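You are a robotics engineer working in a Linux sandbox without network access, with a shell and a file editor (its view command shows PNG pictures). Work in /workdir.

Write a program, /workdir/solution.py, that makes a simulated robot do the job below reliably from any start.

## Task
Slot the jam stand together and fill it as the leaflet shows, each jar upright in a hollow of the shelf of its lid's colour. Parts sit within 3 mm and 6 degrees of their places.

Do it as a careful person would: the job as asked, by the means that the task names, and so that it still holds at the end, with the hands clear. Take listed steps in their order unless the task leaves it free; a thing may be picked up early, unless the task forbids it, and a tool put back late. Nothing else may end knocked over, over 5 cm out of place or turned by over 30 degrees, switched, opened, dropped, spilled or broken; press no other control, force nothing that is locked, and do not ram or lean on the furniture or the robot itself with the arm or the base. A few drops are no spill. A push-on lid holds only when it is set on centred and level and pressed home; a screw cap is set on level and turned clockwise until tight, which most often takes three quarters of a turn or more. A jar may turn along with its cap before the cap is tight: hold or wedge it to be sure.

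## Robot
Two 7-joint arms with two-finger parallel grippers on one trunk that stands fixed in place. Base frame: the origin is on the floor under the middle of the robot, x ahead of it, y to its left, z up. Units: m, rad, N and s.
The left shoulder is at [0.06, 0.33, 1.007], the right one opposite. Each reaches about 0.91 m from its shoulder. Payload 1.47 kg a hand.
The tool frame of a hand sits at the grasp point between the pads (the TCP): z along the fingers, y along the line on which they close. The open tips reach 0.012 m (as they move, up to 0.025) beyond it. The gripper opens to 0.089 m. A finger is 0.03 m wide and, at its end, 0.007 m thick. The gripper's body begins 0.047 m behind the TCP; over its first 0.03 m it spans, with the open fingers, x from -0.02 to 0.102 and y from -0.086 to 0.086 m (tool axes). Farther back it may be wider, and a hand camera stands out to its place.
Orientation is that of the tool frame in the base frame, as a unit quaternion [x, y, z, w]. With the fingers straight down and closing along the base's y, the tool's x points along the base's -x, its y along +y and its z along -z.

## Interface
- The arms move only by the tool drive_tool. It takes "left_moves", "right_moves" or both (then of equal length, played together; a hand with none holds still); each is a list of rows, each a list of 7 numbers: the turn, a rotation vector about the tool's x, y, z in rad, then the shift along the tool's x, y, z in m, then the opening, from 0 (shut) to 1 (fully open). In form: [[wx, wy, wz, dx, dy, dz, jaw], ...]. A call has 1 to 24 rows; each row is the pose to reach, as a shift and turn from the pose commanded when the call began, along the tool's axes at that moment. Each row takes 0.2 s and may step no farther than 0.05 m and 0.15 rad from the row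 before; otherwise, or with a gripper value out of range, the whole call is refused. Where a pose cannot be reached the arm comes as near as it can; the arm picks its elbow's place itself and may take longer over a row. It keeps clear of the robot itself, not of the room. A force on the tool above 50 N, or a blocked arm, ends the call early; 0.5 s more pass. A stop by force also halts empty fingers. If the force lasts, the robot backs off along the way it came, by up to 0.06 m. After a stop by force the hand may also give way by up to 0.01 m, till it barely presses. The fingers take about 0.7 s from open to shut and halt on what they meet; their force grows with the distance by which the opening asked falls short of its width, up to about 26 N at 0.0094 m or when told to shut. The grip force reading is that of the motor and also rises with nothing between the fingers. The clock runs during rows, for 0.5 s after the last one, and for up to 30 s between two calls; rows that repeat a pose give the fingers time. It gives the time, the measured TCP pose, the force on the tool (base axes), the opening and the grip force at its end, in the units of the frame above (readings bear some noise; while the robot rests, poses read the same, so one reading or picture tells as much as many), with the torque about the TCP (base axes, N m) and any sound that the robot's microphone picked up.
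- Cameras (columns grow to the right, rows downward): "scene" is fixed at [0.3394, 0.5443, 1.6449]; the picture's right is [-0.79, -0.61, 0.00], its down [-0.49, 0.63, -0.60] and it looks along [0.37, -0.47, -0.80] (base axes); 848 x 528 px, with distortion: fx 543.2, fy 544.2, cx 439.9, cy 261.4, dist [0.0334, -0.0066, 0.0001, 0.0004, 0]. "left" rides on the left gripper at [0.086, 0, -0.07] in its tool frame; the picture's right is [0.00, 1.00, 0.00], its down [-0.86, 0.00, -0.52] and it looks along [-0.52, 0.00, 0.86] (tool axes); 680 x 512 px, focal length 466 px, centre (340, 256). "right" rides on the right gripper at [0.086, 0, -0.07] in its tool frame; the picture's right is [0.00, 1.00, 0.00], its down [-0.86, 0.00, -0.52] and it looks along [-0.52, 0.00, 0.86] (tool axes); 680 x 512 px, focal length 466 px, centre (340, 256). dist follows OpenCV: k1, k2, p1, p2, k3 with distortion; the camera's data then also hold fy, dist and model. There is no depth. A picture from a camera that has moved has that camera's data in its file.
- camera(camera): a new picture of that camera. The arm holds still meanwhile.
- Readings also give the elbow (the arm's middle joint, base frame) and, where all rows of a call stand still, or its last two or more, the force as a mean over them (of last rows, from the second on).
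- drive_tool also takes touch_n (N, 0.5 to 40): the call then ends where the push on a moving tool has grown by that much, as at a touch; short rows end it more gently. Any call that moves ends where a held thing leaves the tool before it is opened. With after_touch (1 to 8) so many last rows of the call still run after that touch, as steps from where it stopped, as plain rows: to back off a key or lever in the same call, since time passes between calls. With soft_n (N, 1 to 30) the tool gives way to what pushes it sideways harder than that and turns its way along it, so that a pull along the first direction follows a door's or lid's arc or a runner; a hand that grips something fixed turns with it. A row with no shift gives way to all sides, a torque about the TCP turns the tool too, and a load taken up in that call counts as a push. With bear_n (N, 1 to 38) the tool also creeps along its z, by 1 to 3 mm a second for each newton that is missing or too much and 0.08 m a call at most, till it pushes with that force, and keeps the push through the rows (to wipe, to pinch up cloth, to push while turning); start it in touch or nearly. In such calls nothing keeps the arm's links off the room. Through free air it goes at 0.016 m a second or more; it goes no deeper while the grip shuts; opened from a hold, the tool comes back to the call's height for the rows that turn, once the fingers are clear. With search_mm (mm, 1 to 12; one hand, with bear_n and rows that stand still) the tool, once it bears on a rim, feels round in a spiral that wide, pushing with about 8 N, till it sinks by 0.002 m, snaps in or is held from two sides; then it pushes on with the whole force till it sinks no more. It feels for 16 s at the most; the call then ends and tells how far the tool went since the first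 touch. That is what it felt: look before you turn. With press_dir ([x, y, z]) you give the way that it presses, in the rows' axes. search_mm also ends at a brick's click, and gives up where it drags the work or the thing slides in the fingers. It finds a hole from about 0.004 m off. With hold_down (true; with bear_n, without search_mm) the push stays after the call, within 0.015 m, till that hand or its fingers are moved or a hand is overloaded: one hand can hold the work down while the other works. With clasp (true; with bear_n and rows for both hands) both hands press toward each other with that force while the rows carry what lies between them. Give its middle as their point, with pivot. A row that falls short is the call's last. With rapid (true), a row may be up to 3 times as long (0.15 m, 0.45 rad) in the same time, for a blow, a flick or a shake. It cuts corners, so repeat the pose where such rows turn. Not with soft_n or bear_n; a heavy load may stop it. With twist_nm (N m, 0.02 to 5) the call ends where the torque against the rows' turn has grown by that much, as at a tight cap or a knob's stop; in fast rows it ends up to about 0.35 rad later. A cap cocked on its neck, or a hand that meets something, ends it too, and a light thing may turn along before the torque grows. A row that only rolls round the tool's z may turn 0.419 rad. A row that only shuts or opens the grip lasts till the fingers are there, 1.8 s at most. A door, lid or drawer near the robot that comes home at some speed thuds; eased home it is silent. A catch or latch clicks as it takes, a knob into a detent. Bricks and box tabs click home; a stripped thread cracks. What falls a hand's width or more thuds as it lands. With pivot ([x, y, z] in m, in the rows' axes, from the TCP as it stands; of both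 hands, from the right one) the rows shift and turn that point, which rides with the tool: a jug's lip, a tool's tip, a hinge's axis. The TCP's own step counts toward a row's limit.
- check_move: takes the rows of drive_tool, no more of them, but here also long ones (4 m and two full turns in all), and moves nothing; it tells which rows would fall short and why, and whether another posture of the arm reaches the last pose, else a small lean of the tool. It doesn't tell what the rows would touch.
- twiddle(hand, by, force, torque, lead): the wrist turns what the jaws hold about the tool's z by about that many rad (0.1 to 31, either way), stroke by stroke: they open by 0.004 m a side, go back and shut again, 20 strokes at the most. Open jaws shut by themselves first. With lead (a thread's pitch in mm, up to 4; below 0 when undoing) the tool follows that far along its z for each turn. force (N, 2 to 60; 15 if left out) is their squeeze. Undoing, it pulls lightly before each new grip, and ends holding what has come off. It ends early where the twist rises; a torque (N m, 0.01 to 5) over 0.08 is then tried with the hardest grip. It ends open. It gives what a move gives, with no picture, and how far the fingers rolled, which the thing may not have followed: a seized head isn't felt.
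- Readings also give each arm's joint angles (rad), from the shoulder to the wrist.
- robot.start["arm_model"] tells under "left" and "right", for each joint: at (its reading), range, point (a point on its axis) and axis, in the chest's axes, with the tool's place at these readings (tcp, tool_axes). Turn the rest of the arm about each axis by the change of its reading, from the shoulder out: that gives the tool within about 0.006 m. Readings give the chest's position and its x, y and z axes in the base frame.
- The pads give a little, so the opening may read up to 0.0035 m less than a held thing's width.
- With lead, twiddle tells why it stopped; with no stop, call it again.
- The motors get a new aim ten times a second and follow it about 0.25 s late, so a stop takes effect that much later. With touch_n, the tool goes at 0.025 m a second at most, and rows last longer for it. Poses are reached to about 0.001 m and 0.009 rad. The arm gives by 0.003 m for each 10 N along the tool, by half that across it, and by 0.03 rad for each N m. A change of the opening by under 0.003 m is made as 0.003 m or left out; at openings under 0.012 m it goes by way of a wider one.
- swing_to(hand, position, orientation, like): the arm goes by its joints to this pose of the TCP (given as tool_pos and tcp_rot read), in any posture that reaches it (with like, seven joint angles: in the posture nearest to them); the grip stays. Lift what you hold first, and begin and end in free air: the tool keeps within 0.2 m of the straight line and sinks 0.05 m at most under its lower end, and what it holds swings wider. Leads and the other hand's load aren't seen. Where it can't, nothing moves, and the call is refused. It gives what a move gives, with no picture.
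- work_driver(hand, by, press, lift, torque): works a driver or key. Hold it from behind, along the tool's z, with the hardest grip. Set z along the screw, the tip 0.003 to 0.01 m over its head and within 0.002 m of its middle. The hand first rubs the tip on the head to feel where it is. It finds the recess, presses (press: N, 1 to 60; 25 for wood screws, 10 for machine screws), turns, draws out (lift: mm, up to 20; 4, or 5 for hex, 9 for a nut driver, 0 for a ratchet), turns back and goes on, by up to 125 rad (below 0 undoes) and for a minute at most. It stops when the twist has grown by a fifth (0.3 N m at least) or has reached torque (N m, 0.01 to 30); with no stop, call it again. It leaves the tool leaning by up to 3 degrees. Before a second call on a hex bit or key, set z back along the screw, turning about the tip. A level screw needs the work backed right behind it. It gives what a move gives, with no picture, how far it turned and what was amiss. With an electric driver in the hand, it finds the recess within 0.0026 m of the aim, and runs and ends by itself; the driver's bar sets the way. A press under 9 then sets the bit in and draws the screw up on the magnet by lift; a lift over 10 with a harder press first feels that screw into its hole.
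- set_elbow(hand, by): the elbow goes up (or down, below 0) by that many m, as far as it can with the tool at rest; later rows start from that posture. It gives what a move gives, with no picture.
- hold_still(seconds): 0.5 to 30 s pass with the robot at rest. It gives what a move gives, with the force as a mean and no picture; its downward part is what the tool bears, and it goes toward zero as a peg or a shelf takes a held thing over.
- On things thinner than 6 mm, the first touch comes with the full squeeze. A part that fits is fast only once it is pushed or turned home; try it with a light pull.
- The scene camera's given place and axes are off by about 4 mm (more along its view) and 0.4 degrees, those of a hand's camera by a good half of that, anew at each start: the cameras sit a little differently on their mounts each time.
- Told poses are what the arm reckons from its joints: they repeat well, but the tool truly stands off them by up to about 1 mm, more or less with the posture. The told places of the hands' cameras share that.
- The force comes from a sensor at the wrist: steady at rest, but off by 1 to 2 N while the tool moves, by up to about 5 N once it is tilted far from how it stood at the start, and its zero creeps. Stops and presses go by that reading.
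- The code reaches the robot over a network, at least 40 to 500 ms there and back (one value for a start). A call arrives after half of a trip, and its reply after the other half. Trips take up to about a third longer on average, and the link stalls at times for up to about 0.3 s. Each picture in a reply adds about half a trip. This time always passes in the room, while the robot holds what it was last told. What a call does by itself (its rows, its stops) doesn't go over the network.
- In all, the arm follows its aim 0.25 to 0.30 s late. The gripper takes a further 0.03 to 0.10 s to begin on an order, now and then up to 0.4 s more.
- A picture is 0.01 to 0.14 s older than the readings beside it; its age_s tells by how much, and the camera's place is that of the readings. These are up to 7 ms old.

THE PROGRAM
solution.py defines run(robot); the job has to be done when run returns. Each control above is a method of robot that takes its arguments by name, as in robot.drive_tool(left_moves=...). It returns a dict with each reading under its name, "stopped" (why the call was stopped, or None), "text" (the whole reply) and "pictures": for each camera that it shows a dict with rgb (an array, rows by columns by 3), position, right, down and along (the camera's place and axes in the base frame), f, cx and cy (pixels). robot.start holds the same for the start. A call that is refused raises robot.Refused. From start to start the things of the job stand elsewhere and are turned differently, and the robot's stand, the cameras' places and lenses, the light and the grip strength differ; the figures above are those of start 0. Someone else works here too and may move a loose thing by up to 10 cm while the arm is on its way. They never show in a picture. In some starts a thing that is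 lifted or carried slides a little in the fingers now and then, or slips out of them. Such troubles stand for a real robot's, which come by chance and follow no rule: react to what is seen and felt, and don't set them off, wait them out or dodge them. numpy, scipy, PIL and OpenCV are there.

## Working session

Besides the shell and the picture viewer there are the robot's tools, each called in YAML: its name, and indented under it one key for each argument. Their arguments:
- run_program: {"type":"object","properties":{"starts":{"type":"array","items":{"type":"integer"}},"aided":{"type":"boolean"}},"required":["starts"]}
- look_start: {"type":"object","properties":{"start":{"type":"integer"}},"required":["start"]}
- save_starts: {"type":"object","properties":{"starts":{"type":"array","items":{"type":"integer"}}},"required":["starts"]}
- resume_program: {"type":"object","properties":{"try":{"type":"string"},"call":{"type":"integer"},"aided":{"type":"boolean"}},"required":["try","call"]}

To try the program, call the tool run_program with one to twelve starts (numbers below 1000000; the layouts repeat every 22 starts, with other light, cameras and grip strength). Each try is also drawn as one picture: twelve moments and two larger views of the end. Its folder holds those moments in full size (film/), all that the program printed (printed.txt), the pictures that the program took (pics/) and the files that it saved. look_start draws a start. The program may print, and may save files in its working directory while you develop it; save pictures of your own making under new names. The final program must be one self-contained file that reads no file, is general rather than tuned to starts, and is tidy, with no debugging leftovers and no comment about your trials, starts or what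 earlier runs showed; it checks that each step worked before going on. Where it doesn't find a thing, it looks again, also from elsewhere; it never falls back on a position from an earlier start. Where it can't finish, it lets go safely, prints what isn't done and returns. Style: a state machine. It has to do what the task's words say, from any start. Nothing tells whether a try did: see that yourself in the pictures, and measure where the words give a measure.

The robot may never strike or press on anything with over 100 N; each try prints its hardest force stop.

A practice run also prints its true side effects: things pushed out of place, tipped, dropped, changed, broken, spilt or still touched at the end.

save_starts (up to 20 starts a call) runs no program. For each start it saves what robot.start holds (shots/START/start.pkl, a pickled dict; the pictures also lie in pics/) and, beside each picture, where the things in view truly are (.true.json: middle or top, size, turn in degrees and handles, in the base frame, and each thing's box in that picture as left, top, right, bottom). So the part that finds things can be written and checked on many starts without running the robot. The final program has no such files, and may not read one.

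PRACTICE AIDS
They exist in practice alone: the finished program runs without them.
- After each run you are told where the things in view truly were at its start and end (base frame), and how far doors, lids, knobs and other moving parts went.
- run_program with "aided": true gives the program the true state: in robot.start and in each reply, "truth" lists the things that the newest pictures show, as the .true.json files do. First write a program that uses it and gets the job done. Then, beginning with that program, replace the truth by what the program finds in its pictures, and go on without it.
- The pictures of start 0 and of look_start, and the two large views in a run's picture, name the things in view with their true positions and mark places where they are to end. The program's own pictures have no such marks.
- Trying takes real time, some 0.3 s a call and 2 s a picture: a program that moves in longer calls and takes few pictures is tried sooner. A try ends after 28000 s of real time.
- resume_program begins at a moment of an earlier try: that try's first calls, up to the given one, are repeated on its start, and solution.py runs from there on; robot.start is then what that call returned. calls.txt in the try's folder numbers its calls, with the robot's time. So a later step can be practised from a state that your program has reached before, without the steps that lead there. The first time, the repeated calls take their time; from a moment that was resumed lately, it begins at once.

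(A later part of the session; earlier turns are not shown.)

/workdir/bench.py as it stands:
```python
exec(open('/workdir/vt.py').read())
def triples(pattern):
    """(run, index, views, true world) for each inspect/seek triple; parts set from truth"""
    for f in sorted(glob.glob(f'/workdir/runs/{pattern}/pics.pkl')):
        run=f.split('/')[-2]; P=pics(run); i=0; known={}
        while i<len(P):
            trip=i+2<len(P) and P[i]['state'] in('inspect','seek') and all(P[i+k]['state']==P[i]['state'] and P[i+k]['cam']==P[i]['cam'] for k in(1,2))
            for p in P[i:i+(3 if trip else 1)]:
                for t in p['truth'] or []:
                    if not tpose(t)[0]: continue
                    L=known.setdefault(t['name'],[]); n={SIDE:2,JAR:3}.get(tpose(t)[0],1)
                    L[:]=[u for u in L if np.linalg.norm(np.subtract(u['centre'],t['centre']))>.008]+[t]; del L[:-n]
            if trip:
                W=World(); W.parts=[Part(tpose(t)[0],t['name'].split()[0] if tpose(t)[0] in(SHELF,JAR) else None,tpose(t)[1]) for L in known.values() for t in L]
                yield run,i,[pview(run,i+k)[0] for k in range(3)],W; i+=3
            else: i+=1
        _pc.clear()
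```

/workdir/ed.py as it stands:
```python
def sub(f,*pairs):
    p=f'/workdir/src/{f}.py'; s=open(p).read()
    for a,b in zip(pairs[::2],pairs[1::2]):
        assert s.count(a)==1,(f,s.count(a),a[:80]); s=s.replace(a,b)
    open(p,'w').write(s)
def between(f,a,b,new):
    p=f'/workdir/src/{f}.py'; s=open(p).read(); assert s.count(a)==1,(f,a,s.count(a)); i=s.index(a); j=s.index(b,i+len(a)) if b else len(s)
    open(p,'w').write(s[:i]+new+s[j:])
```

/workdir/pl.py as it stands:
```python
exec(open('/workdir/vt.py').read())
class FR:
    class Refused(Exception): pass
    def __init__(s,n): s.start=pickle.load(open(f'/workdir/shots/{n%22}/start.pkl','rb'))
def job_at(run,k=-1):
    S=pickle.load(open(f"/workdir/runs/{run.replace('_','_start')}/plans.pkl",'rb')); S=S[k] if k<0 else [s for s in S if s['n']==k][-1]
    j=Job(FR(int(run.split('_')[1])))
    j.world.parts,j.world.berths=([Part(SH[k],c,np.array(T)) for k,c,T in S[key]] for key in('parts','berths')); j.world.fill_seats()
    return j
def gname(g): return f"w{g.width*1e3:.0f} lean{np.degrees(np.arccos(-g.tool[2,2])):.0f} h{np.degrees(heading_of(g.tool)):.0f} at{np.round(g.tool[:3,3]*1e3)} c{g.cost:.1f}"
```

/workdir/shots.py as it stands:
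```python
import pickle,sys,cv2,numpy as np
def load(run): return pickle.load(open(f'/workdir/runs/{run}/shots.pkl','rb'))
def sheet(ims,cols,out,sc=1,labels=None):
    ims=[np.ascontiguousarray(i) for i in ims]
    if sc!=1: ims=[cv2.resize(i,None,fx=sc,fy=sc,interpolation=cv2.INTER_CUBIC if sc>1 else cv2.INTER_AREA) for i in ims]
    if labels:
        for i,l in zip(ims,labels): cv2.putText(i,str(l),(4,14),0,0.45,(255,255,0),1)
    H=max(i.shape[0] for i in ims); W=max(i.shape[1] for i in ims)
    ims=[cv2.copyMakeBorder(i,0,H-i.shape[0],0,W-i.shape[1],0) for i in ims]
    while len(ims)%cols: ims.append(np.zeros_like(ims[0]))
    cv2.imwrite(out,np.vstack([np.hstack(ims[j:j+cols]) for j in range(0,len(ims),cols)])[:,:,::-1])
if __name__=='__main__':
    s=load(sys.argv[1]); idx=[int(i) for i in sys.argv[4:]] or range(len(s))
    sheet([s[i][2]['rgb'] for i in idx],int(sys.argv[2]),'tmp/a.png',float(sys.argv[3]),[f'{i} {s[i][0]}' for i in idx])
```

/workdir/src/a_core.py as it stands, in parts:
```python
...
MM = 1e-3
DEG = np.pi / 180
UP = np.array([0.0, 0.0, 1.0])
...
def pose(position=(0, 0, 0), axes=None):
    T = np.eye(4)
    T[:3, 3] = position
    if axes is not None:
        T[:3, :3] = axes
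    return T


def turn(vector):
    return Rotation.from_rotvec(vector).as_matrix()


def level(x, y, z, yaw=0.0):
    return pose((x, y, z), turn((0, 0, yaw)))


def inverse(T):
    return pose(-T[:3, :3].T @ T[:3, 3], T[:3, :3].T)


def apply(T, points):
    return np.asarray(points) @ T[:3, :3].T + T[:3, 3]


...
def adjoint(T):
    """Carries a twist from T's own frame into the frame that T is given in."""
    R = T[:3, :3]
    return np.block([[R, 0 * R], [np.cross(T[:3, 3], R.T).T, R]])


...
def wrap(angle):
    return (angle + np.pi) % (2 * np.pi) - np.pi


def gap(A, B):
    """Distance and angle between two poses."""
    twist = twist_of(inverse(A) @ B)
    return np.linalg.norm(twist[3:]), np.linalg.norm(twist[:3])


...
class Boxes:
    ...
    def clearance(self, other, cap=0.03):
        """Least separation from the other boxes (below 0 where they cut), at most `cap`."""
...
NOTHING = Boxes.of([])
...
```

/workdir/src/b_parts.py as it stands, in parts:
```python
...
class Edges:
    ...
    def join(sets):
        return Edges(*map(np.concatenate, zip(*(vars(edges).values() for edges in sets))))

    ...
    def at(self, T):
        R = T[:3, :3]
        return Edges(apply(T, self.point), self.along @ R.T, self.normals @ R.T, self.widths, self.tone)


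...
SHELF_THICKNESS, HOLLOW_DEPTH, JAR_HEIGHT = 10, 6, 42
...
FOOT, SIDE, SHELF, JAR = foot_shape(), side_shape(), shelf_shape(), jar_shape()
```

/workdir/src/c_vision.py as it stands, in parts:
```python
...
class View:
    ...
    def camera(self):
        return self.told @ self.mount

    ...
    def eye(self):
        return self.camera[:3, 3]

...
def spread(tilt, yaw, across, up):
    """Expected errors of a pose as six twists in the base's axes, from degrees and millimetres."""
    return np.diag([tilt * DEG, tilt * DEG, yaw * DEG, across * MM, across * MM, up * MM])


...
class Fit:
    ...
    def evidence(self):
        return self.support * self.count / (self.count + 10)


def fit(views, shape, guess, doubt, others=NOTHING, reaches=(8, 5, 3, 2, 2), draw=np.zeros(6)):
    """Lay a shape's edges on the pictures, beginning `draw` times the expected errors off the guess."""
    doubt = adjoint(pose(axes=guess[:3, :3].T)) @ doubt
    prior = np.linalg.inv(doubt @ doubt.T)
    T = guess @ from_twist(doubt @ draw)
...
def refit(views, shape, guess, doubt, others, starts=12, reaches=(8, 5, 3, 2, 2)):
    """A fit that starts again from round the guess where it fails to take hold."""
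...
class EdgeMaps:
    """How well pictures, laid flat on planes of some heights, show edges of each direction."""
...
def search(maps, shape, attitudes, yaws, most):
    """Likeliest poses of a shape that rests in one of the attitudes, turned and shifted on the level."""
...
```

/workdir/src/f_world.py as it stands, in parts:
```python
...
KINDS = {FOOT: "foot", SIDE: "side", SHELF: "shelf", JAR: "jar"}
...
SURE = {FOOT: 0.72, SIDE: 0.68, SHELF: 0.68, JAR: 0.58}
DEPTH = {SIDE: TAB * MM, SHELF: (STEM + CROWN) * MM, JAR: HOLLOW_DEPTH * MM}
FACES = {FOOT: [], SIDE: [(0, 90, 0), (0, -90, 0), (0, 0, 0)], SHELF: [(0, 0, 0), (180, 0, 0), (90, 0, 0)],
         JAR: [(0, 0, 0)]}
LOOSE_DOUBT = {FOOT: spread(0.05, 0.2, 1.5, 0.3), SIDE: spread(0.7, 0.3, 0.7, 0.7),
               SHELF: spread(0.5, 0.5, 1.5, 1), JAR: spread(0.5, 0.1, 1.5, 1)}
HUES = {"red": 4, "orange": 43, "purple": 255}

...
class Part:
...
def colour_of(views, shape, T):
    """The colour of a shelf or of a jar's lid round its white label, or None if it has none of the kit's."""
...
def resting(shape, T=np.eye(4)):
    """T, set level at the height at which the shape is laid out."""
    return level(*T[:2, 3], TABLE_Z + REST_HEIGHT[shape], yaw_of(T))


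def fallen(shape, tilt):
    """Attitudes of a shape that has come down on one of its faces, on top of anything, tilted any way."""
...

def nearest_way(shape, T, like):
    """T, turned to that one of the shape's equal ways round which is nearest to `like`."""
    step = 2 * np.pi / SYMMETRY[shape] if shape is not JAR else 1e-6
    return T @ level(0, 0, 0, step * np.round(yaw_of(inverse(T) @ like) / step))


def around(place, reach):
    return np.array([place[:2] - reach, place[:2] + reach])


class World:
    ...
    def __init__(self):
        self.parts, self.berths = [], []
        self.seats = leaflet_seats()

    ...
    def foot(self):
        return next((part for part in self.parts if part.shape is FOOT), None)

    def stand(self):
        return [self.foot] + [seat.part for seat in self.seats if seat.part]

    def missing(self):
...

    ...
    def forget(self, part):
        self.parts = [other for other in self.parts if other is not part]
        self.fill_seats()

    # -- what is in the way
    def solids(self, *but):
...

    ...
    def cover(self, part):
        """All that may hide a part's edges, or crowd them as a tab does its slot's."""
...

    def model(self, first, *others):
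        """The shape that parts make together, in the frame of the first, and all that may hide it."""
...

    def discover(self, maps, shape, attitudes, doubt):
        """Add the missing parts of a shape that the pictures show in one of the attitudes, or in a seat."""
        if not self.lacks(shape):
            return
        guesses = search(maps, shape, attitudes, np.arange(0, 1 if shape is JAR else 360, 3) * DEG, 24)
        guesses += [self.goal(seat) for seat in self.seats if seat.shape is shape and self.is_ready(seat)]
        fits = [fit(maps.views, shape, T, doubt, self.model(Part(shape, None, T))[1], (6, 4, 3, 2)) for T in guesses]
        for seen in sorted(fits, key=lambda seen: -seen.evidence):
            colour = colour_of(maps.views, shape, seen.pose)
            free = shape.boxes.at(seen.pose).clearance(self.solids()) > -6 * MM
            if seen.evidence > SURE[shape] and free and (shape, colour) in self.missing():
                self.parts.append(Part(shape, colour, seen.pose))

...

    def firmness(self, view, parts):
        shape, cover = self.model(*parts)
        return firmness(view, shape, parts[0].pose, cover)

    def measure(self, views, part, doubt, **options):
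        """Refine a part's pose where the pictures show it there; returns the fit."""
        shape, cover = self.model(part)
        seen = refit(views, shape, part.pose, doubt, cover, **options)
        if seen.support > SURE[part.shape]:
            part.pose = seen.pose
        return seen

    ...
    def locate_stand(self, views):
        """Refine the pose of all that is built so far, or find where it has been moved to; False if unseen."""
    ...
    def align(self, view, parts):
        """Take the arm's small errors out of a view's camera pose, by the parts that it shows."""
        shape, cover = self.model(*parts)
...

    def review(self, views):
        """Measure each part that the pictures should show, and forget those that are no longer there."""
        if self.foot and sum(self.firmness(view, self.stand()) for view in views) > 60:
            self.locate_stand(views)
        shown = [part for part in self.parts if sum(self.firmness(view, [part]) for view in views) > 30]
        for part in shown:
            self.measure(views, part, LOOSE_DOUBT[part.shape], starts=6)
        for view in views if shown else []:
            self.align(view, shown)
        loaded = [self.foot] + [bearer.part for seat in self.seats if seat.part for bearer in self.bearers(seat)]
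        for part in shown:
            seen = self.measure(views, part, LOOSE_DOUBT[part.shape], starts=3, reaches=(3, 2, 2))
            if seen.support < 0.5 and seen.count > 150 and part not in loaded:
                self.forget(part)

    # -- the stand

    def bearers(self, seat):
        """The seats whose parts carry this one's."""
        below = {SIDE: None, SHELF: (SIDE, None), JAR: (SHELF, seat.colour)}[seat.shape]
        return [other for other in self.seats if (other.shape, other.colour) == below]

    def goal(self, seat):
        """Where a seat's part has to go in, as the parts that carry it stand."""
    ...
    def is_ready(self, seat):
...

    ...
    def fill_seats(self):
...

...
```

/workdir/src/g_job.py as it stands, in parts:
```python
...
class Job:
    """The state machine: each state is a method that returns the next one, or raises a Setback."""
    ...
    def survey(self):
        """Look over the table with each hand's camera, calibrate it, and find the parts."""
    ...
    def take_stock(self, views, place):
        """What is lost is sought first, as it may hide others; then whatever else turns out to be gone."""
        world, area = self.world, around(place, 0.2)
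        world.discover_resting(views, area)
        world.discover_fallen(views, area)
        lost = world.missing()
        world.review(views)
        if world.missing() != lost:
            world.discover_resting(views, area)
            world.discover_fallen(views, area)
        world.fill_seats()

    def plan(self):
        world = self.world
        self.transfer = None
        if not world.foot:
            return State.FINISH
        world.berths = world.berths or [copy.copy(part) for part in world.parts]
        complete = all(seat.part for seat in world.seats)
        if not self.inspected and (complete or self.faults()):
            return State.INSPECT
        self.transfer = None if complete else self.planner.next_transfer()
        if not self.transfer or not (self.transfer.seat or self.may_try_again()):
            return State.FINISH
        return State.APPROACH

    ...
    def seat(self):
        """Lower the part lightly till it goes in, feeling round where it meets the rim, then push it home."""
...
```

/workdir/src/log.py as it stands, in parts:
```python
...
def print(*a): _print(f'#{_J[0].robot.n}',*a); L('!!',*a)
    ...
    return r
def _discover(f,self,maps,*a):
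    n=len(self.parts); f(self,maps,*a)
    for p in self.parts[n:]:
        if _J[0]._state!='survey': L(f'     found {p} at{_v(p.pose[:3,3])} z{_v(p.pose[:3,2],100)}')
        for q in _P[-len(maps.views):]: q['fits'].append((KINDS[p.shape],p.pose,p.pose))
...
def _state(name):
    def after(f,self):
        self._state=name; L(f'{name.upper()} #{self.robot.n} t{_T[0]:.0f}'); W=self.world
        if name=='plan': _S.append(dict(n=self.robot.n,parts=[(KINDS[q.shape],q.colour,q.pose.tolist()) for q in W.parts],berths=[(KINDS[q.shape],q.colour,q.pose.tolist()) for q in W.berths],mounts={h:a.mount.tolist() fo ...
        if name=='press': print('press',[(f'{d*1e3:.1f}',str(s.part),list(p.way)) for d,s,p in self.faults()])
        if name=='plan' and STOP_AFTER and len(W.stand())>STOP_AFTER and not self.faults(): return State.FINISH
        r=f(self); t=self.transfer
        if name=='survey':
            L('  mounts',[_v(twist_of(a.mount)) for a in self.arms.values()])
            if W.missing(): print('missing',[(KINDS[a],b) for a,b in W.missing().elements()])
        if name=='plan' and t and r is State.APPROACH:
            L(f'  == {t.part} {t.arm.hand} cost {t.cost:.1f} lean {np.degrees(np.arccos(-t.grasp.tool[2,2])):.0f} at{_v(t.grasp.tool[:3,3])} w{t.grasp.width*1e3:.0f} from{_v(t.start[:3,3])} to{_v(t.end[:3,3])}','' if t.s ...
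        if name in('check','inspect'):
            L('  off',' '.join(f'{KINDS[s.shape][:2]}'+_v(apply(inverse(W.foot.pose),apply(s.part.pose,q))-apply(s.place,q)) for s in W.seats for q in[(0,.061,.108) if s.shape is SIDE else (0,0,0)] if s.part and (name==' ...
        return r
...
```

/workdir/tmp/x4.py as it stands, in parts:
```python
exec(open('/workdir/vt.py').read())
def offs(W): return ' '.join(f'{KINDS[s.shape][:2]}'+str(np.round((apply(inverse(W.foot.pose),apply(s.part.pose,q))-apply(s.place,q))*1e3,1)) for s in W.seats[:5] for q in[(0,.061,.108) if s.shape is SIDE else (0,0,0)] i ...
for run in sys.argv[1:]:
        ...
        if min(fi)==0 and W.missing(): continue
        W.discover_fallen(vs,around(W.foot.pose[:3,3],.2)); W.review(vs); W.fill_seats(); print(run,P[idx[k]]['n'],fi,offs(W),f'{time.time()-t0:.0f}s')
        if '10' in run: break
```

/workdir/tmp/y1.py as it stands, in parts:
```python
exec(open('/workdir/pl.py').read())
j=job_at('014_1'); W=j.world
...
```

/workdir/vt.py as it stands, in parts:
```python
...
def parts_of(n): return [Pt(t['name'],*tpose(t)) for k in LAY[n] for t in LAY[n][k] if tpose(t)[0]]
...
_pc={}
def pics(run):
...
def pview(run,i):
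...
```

```bash
cd /workdir && cat > tmp/y8.py <<'E'
exec(open('/workdir/vt.py').read())
R=sum((pickle.load(open(f'/workdir/tmp/cand{k}.pkl','rb')) for k in(0,1)),[])
def hs(r):
    C=np.concatenate(r['C']); 
    if len(C)<5: return 'none'
    h=cv2.cvtColor(C[None],cv2.COLOR_RGB2HSV)[0]; m=cv2.cvtColor(np.median(C,0)[None,None],cv2.COLOR_RGB2HSV)[0,0]
    return f"h{m[0]:.0f}s{m[1]:.2f}u{((abs(wrap((h[:,0]-m[0])*DEG))<10*DEG)&(abs(h[:,1]-m[1])<.17)).mean():.2f}v{len(C)/450:.2f}"
d=lambda r:f"{r['s']:.2f}/{r['n']}/f{r['firm']:.0f}/{hs(r)}"
for kind in('shelf','side','jar'):
    K=[r for r in R if r['kind']==kind]; cases=[r for r in K if 't' in r]; print('==',kind,len(cases),np.mean([r['t'] for r in cases]))
    out=[]
    for c in cases:
        if c['gone'] is None: continue
        T=[r for r in K if r['true'] and (r['run'],r['i'])==(c['run'],c['i'])]
        out.append(d(max(T,key=lambda r:r['s'])) if T else f"0MISS {c['run'][9:]}:{c['i']} z{c['gone'][2,3]:.3f}")
    print('true',len(out),*sorted(out)[:14],sep='  ')
    F=sorted([r for r in K if not r['true'] and r['s']>.55 and r['free']>-.006 and (r['col'] or kind=='side')],key=lambda r:-(r['s']-.5)*r['n'])
    print('false',*[f"{r['run'][9:]}:{r['i']} "+d(r)+('*' if r['gone'] is not None and gap(r['T'],r['gone'])[0]<.03 else '') for r in F[:12]],sep='  ')
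    F.sort(key=lambda r:-r['s']*r['n']/(r['n']+30)); print('false',*[d(r)+('*' if r['gone'] is not None and gap(r['T'],r['gone'])[0]<.03 else '') for r in F[:8]],sep='  ')
E
python3 tmp/y8.py; ps aux | grep y7 | wc -l
```

```text
== shelf 40 25.35631406903267
true  24  0.80/841/f256/h251s0.57u0.99v0.99  0.88/696/f260/h350s0.56u0.96v0.85  0.89/878/f284/h34s0.65u0.96v0.88  0.90/865/f263/h253s0.54u0.98v0.99  0.91/910/f304/h249s0.56u0.98v0.99  0.92/900/f294/h33s0.62u0.96v0.88  0.92/911/f311/h249s0.56u0.99v1.00  0.93/680/f213/h249s0.57u1.00v0.73  0.93/680/f213/h249s0.57u1.00v0.73  0.93/781/f226/h249s0.55u0.95v0.83  0.94/726/f272/h243s0.55u0.99v0.82  0.96/895/f304/h249s0.55u1.00v0.97  0.96/937/f329/h351s0.59u0.97v1.00  0.96/981/f312/h249s0.54u0.99v1.00
false  8:58 0.94/551/f122/h249s0.54u0.99v1.00*  8:58 0.94/550/f122/h249s0.54u1.00v1.00*  8:64 0.95/505/f136/h352s0.59u0.98v1.00*  8:64 0.95/505/f136/h352s0.59u0.99v1.00*  8:109 0.97/445/f121/h352s0.60u0.99v1.00*  8:109 0.97/445/f121/h351s0.60u0.99v1.00*  8:103 0.98/424/f84/h35s0.63u0.94v0.97*  8:103 0.98/422/f84/h35s0.62u0.97v0.98*  8:103 0.98/422/f84/h35s0.63u0.96v0.98*  5:35 0.87/499/f116/h248s0.50u0.88v0.99*  1:31 0.79/522/f70/h249s0.56u0.96v0.99*  9:28 0.81/443/f73/h248s0.56u0.98v0.98*
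false  0.98/424/f84/h35s0.63u0.94v0.97*  0.98/422/f84/h35s0.62u0.97v0.98*  0.98/422/f84/h35s0.63u0.96v0.98*  0.97/445/f121/h352s0.60u0.99v1.00*  0.97/445/f121/h351s0.60u0.99v1.00*  0.95/505/f136/h352s0.59u0.98v1.00*  0.95/505/f136/h352s0.59u0.99v1.00*  0.94/550/f122/h249s0.54u1.00v1.00*
== side 40 26.515435934066772
true  11  0.83/531/f120/h48s0.21u0.87v0.65  0.86/490/f84/h39s0.25u0.98v0.58  0.87/691/f167/h40s0.30u1.00v0.92  0MISS 1:28 z0.770  0MISS 1:31 z0.770  0MISS 1:34 z0.770  0MISS 1:34 z0.770  0MISS 8:135 z0.772  0MISS 8:31 z0.770  0MISS 8:52 z0.770  0MISS 8:89 z0.783
false  8:64 0.71/130/f4/h229s0.09u0.09v0.14  11:47 0.62/191/f3/h13s0.16u0.11v0.32  5:35 0.58/253/f20/h207s0.17u0.30v0.47  1:28 0.70/83/f18/h8s0.12u0.26v0.32  5:61 0.61/131/f5/h10s0.12u0.19v0.29  5:61 0.64/99/f10/h207s0.22u0.85v0.33  8:121 0.64/90/f5/h226s0.16u0.20v0.16  8:64 0.63/91/f1/h30s0.07u0.00v0.14  1:31 0.66/67/f11/h223s0.27u0.56v0.06  5:61 0.56/178/f11/h0s0.07u0.13v0.25  1:43 0.65/67/f7/h200s0.11u0.71v0.23  8:37 0.61/69/f9/h270s0.10u0.27v0.06
false  0.71/130/f4/h229s0.09u0.09v0.14  0.62/191/f3/h13s0.16u0.11v0.32  0.58/253/f20/h207s0.17u0.30v0.47  0.70/83/f18/h8s0.12u0.26v0.32  0.61/131/f5/h10s0.12u0.19v0.29  0.64/99/f10/h207s0.22u0.85v0.33  0.64/90/f5/h226s0.16u0.20v0.16  0.63/91/f1/h30s0.07u0.00v0.14
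== jar 40 5.5245578527450565
true  17  0.69/316/f123/h53s0.04u0.09v0.97  0.71/131/f39/h12s0.48u0.44v0.36  0.76/298/f115/h150s0.02u0.03v0.82  0.76/301/f92/h247s0.49u0.53v0.92  0.80/288/f97/h250s0.55u0.40v0.93  0.81/71/f16/h177s0.08u0.38v0.03  0.84/270/f96/h62s0.07u0.03v0.95  0.87/335/f128/h342s0.05u0.08v0.99  0.88/253/f97/h208s0.16u0.51v0.66  0.89/181/f55/h250s0.51u0.25v0.48  0.89/288/f101/h206s0.16u0.46v0.95  0.89/288/f101/h206s0.16u0.46v0.95  0.90/289/f111/h204s0.22u0.48v0.92  0.91/331/f118/h36s0.44u0.09v0.98
false  8:89 0.73/337/f114/h230s0.37u0.04v1.00*  1:43 0.79/256/f102/h207s0.16u0.46v0.66*  1:28 0.79/235/f93/h207s0.15u0.48v0.65*  8:115 0.70/338/f124/h190s0.06u0.33v0.99*  1:43 0.74/254/f99/h210s0.16u0.50v0.67*  8:135 0.66/349/f117/h243s0.52u0.21v1.00*  7:46 0.61/306/f111/h175s0.04u0.16v0.85*  9:51 0.68/173/f53/h250s0.46u0.26v0.52*  1:34 0.60/287/f97/h206s0.15u0.44v0.89*  1:34 0.60/287/f97/h204s0.16u0.43v0.84*  9:51 0.65/173/f52/h232s0.38u0.12v0.54*  1:28 0.72/120/f32/h23s0.58u0.41v0.33
false  0.79/256/f102/h207s0.16u0.46v0.66*  0.79/235/f93/h207s0.15u0.48v0.65*  0.73/337/f114/h230s0.37u0.04v1.00*  0.74/254/f99/h210s0.16u0.50v0.67*  0.70/338/f124/h190s0.06u0.33v0.99*  0.66/349/f117/h243s0.52u0.21v1.00*  0.68/173/f53/h250s0.46u0.26v0.52*  0.72/120/f32/h23s0.58u0.41v0.33
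3
```

```bash
cd /workdir && pkill -f y7.py; python3 - <<'E'
from ed import *
sub('c_vision','''        return self.support * self.count / (self.count + 10)
''','''        return self.support * self.count / (self.count + 10)

    @property
    def proof(self):
        """How many more points agree than would by chance."""
        return (self.support - 0.5) * self.count
''')
sub('f_world','DEPTH = {','PROOF = {FOOT: 60, SIDE: 65, SHELF: 75, JAR: 18}\nDEPTH = {',
'self.parts, self.berths = [], []','self.parts, self.berths, self.lost = [], [], []',
'''other is not part]
        self.fill_seats()''','''other is not part]
        self.lost.append(part)
        self.fill_seats()''')
between('f_world','    def discover(self','    def firmness','''    def discover(self, views, shape, guesses, doubt):
        """Add the missing parts of a shape that the pictures show near a guess, in a seat or where they were."""
        guesses = guesses + [self.goal(seat) for seat in self.seats if seat.shape is shape and self.is_ready(seat)]
        guesses += [part.pose for part in self.lost if part.shape is shape]

        def fitted(T):
            return fit(views, shape, T, doubt, self.cover(Part(shape, None, T)), (6, 4, 3, 2))

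        fits = [seen for seen in map(fitted, guesses) if seen.support > 0.55]
        fits += [fitted(seen.pose @ TURNED_OVER[shape]) for seen in fits if shape in TURNED_OVER]
        for seen in sorted(fits, key=lambda seen: -seen.proof):
            colour = colour_of(views, shape, seen.pose)
            free = shape.boxes.at(seen.pose).clearance(self.solids()) > -6 * MM
            if seen.support > SURE[shape] and seen.proof > PROOF[shape] and free and (shape, colour) in self.missing():
                self.parts.append(Part(shape, colour, seen.pose))

    def discover_resting(self, views, area, shapes=KINDS, doubt=spread(0.3, 2, 4, 0.5)):
        for shape in filter(self.lacks, shapes):
            maps = EdgeMaps(views, area, 2 * MM, 0.16, NOTHING)
            self.discover(views, shape, search(maps, shape, [resting(shape)], yaws_of(shape), 24), doubt)

    def discover_anyhow(self, views, area):
        for shape in filter(self.lacks, KINDS):
            fine = EdgeMaps(views, area, 2 * MM, 0.05 if shape is JAR else 0.16, NOTHING)
            guesses = search(fine, shape, [resting(shape)], yaws_of(shape), 24)
            maps = fine if shape is JAR else EdgeMaps(views, area, 4 * MM, 0.16, NOTHING)
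            for tilt in np.array([0, 10, 20, 32, 45]) * DEG:
                guesses += search(maps, shape, fallen(shape, tilt), yaws_of(shape), 24)
            self.discover(views, shape, guesses, spread(5, 3, 4, 8))

''')
sub('f_world','LOOSE_DOUBT = {','TURNED_OVER = {SHELF: pose(-SHELF_THICKNESS * MM * UP, turn((np.pi, 0, 0)))}\nLOOSE_DOUBT = {',
'def nearest_way(','''def yaws_of(shape):
    return np.arange(0, 1 if shape is JAR else 360, 3) * DEG


def nearest_way(''')
between('f_world','    def review(self','    # -- the stand','''    def measure_foot(self, views):
        """Measure the foot on its own, as the stand on it may sway by several millimetres."""
        fits = [fit(views, FOOT, self.foot.pose @ level(x * MM, 0, 0), LOOSE_DOUBT[FOOT], self.cover(self.foot))
                for x in (0, -4, 4, -8, 8)]
        seen = max(fits, key=lambda seen: seen.support)
        if seen.evidence > 0.6:
            self.foot.pose = seen.pose

    def review(self, views):
        """Measure each part that the pictures should show, and forget those that are no longer there."""
        if self.foot and sum(self.firmness(view, self.stand()) for view in views) > 60:
            self.locate_stand(views)
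        shown = [part for part in self.parts if sum(self.firmness(view, [part]) for view in views) > 20]
        loaded = [bearer.part for seat in self.seats if seat.part for bearer in self.bearers(seat)]
        for aligned in (False, True) if shown else ():
            for view in views if aligned else []:
                self.align(view, shown)
            for part in sorted(shown, key=lambda part: -part.pose[2, 3]):
                if part.shape is FOOT:
                    self.measure_foot(views)
                elif part.shape is SIDE and part in loaded:
                    self.measure(views, part, adjoint(pose(axes=part.pose[:3, :3])) @ SWAY, starts=6)
                elif self.measure(views, part, LOOSE_DOUBT[part.shape], starts=6).support < 0.5 and aligned:
                    if part not in loaded:
                        self.forget(part)

''')
sub('f_world','HUES = {','SWAY = np.diag([0.02 * DEG, 1 * DEG, 0.2 * DEG, 0.7 * MM, 0.5 * MM, 0.03 * MM])\nHUES = {',
'''        shape, cover = self.model(part)
        seen = refit(views, shape, part.pose, doubt, cover, **options)''','''        seen = refit(views, part.shape, part.pose, doubt, self.cover(part), **options)''')
between('g_job','        world, area = self.world, around(place, 0.2)','    def plan(self','''        world, area = self.world, around(place, 0.2)
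        world.discover_anyhow(views, area)
        lost = world.missing()
        world.review(views)
        if world.missing() != lost:
            world.discover_anyhow(views, area)
        world.fill_seats()

''')
sub('log','def _discover(f,self,maps,*a):','def _discover(f,self,views,*a):','f(self,maps,*a)','f(self,views,*a)','maps.views','views','list(p.way)) for','int(p.way@(1,2,3))) for')
E
cat > tmp/y9.py <<'E'
exec(open('/workdir/pl.py').read())
# replay the survey offline
for f in sorted(glob.glob(f'/workdir/runs/{sys.argv[1]}/pics.pkl')):
    run=f.split('/')[-2]; n=int(run.split('start')[1]); j=Job(FR(n)); P=pics(run); idx=[i for i,p in enumerate(P) if p['state']=='survey']; t0=time.time()
    def ld(arm,target,offs,headings=(0,)):
        out=[]
        for _ in headings:
            if idx and P[idx[0]]['cam']==arm.hand: v=pview(run,idx.pop(0))[0]; v.mount=np.eye(4); out.append(v)
        return out
    j.look_down=ld
    try: j.survey()
    except Setback as e: print(e)
    true=parts_of(n%22); err=[min(np.linalg.norm(p.pose[:3,3]-q.pose[:3,3]) for q in true if q.shape is p.shape and (not p.colour or q.name.startswith(p.colour))) for p in j.world.parts]
    print(run,len(err),f'{max(err)*1e3:.1f}',[KINDS[a] for a,b in j.world.missing().elements()],f'{time.time()-t0:.0f}s',flush=True); _pc.clear()
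E
(python3 tmp/y9.py '013*' & python3 tmp/y9.py '014*'; wait)
cat > tmp/y10.py <<'E'
exec(open('/workdir/pl.py').read())
def offs(W): return ' '.join(f'{KINDS[s.shape][:2]}'+str(np.round((apply(inverse(W.foot.pose),apply(s.part.pose,q))-apply(s.place,q))*1e3,1)) for s in W.seats[:5] for q in[(0,.061,.105) if s.shape is SIDE else (0,0,0)] if s.part)
for a in sys.argv[1:]:
  run=a.split(':')[0].replace('_','_start')
  for i in map(int,a.split(':')[1].split(',')):
    j=Job(FR(0)); W=j.world=pview(run,i)[1]; W.fill_seats(); vs=[pview(run,i+k)[0] for k in range(3)]; n=len(W.parts); old=list(W.parts); t0=time.time()
    c=np.mean([v.eye+v.camera[:3,2]*(v.eye[2]-.8)/-v.camera[2,2] for v in vs],0); j.take_stock(vs,c)
    print(run,i,n,len(W.parts),[(str(p),p.pose[:3,3]*1e3,p.pose[:3,2]) for p in W.parts if p not in old],offs(W),f'{time.time()-t0:.0f}s')
E
python3 tmp/y10.py 014_8:16 014_9:44,75 014_11:62 014_1:34 014_7:46,107
```

```text
013_start0 15 1.3 [] 19s
014_start1 15 1.7 [] 20s
013_start10 13 2.3 ['jar', 'jar'] 13s
014_start11 15 1.5 [] 12s
013_start15 15 2.2 [] 10s
too little is seen to calibrate the cameras
014_start2 6 1.6 ['shelf', 'shelf', 'shelf', 'side', 'jar', 'jar', 'jar', 'jar', 'jar'] 9s
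014_start3 15 2.0 [] 17s
013_start7 15 1.4 [] 17s
014_start5 15 2.2 [] 14s
014_start7 15 1.7 [] 19s
014_start8 15 2.7 [] 20s
014_start9 15 2.1 [] 20s
014_start8 16 14 14 []  30s
014_start9 44 14 15 [('red shelf', array([663.04, -37.31, 825.38]), array([-0.29,  0.02,  0.96]))] si[ 7.5  2.  -2. ] si[ 5.9 -0.4 -1.8] sh[ 8.1  0.4 -0.3] sh[ 6.   0.2 -0.2] 33s
014_start9 75 15 15 [] si[-7.3  0.1 -2. ] si[-8.2 -0.1 -2.1] sh[-7.8 -0.2  0.1] sh[-5.7 -0.2  0.2] 4s
014_start11 62 14 15 [('red shelf', array([ 594.89, -198.94,  826.29]), array([0.05, 0.03, 1.  ]))] si[-4.9 -0.2 -2.2] si[-3.8  0.3 -1.7] sh[-5.6 -0.  -0.1] sh[-4.  -0.1  0.5] 33s
014_start1 34 14 14 [] si[-2.   0.1 -1.7] si[-0.3  0.4 -1.4] sh[-0.9  0.1 -0.4] 27s
014_start7 46 15 15 [] si[ 1.9  0.4 -1.7] si[ 1.9  0.6 -2.3] sh[ 1.5 -0.1 -0.4] sh[ 1.5 -0.1 -0.2] sh[ 0.7 -0.3 -0.3] 7s
014_start7 107 15 15 [] si[ 1.1  0.5 -2.4] si[ 1.5 -0.2 -2.9] sh[ 1.   0.1 -1.6] sh[ 0.7 -0.3 -0.7] sh[ 0.1 -0.2 -1. ] 13s
```

```bash
cd /workdir && ls && wc -l src/*.py && df -h . && ls runs* 2>/dev/null | head
```

```text
__pycache__
bench.py
build.sh
ed.py
held.py
layouts.pkl
lg.sh
mont.py
moves.py
old
pics
pl.py
pv.py
runs
score.py
seats.py
shots
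shots.py
solution.py
src
start0
tl.py
tmp
util.py
vt.py
  274 src/a_core.py
  147 src/b_parts.py
  257 src/c_vision.py
  175 src/d_plan.py
   34 src/dev.py
  101 src/e_arm.py
  304 src/f_world.py
  490 src/g_job.py
   88 src/log.py
   74 src/t1.py
    8 src/t2.py
   31 src/t3.py
   38 src/t4.py
 2021 total
Filesystem      Size  Used Avail Use% Mounted on
/dev/vda        252G  3.0G   79G   4% /
003_start4
005_start4
006_start4
007_start4
008_start3
009_start4
010_start0
010_start1
010_start11
010_start14
```

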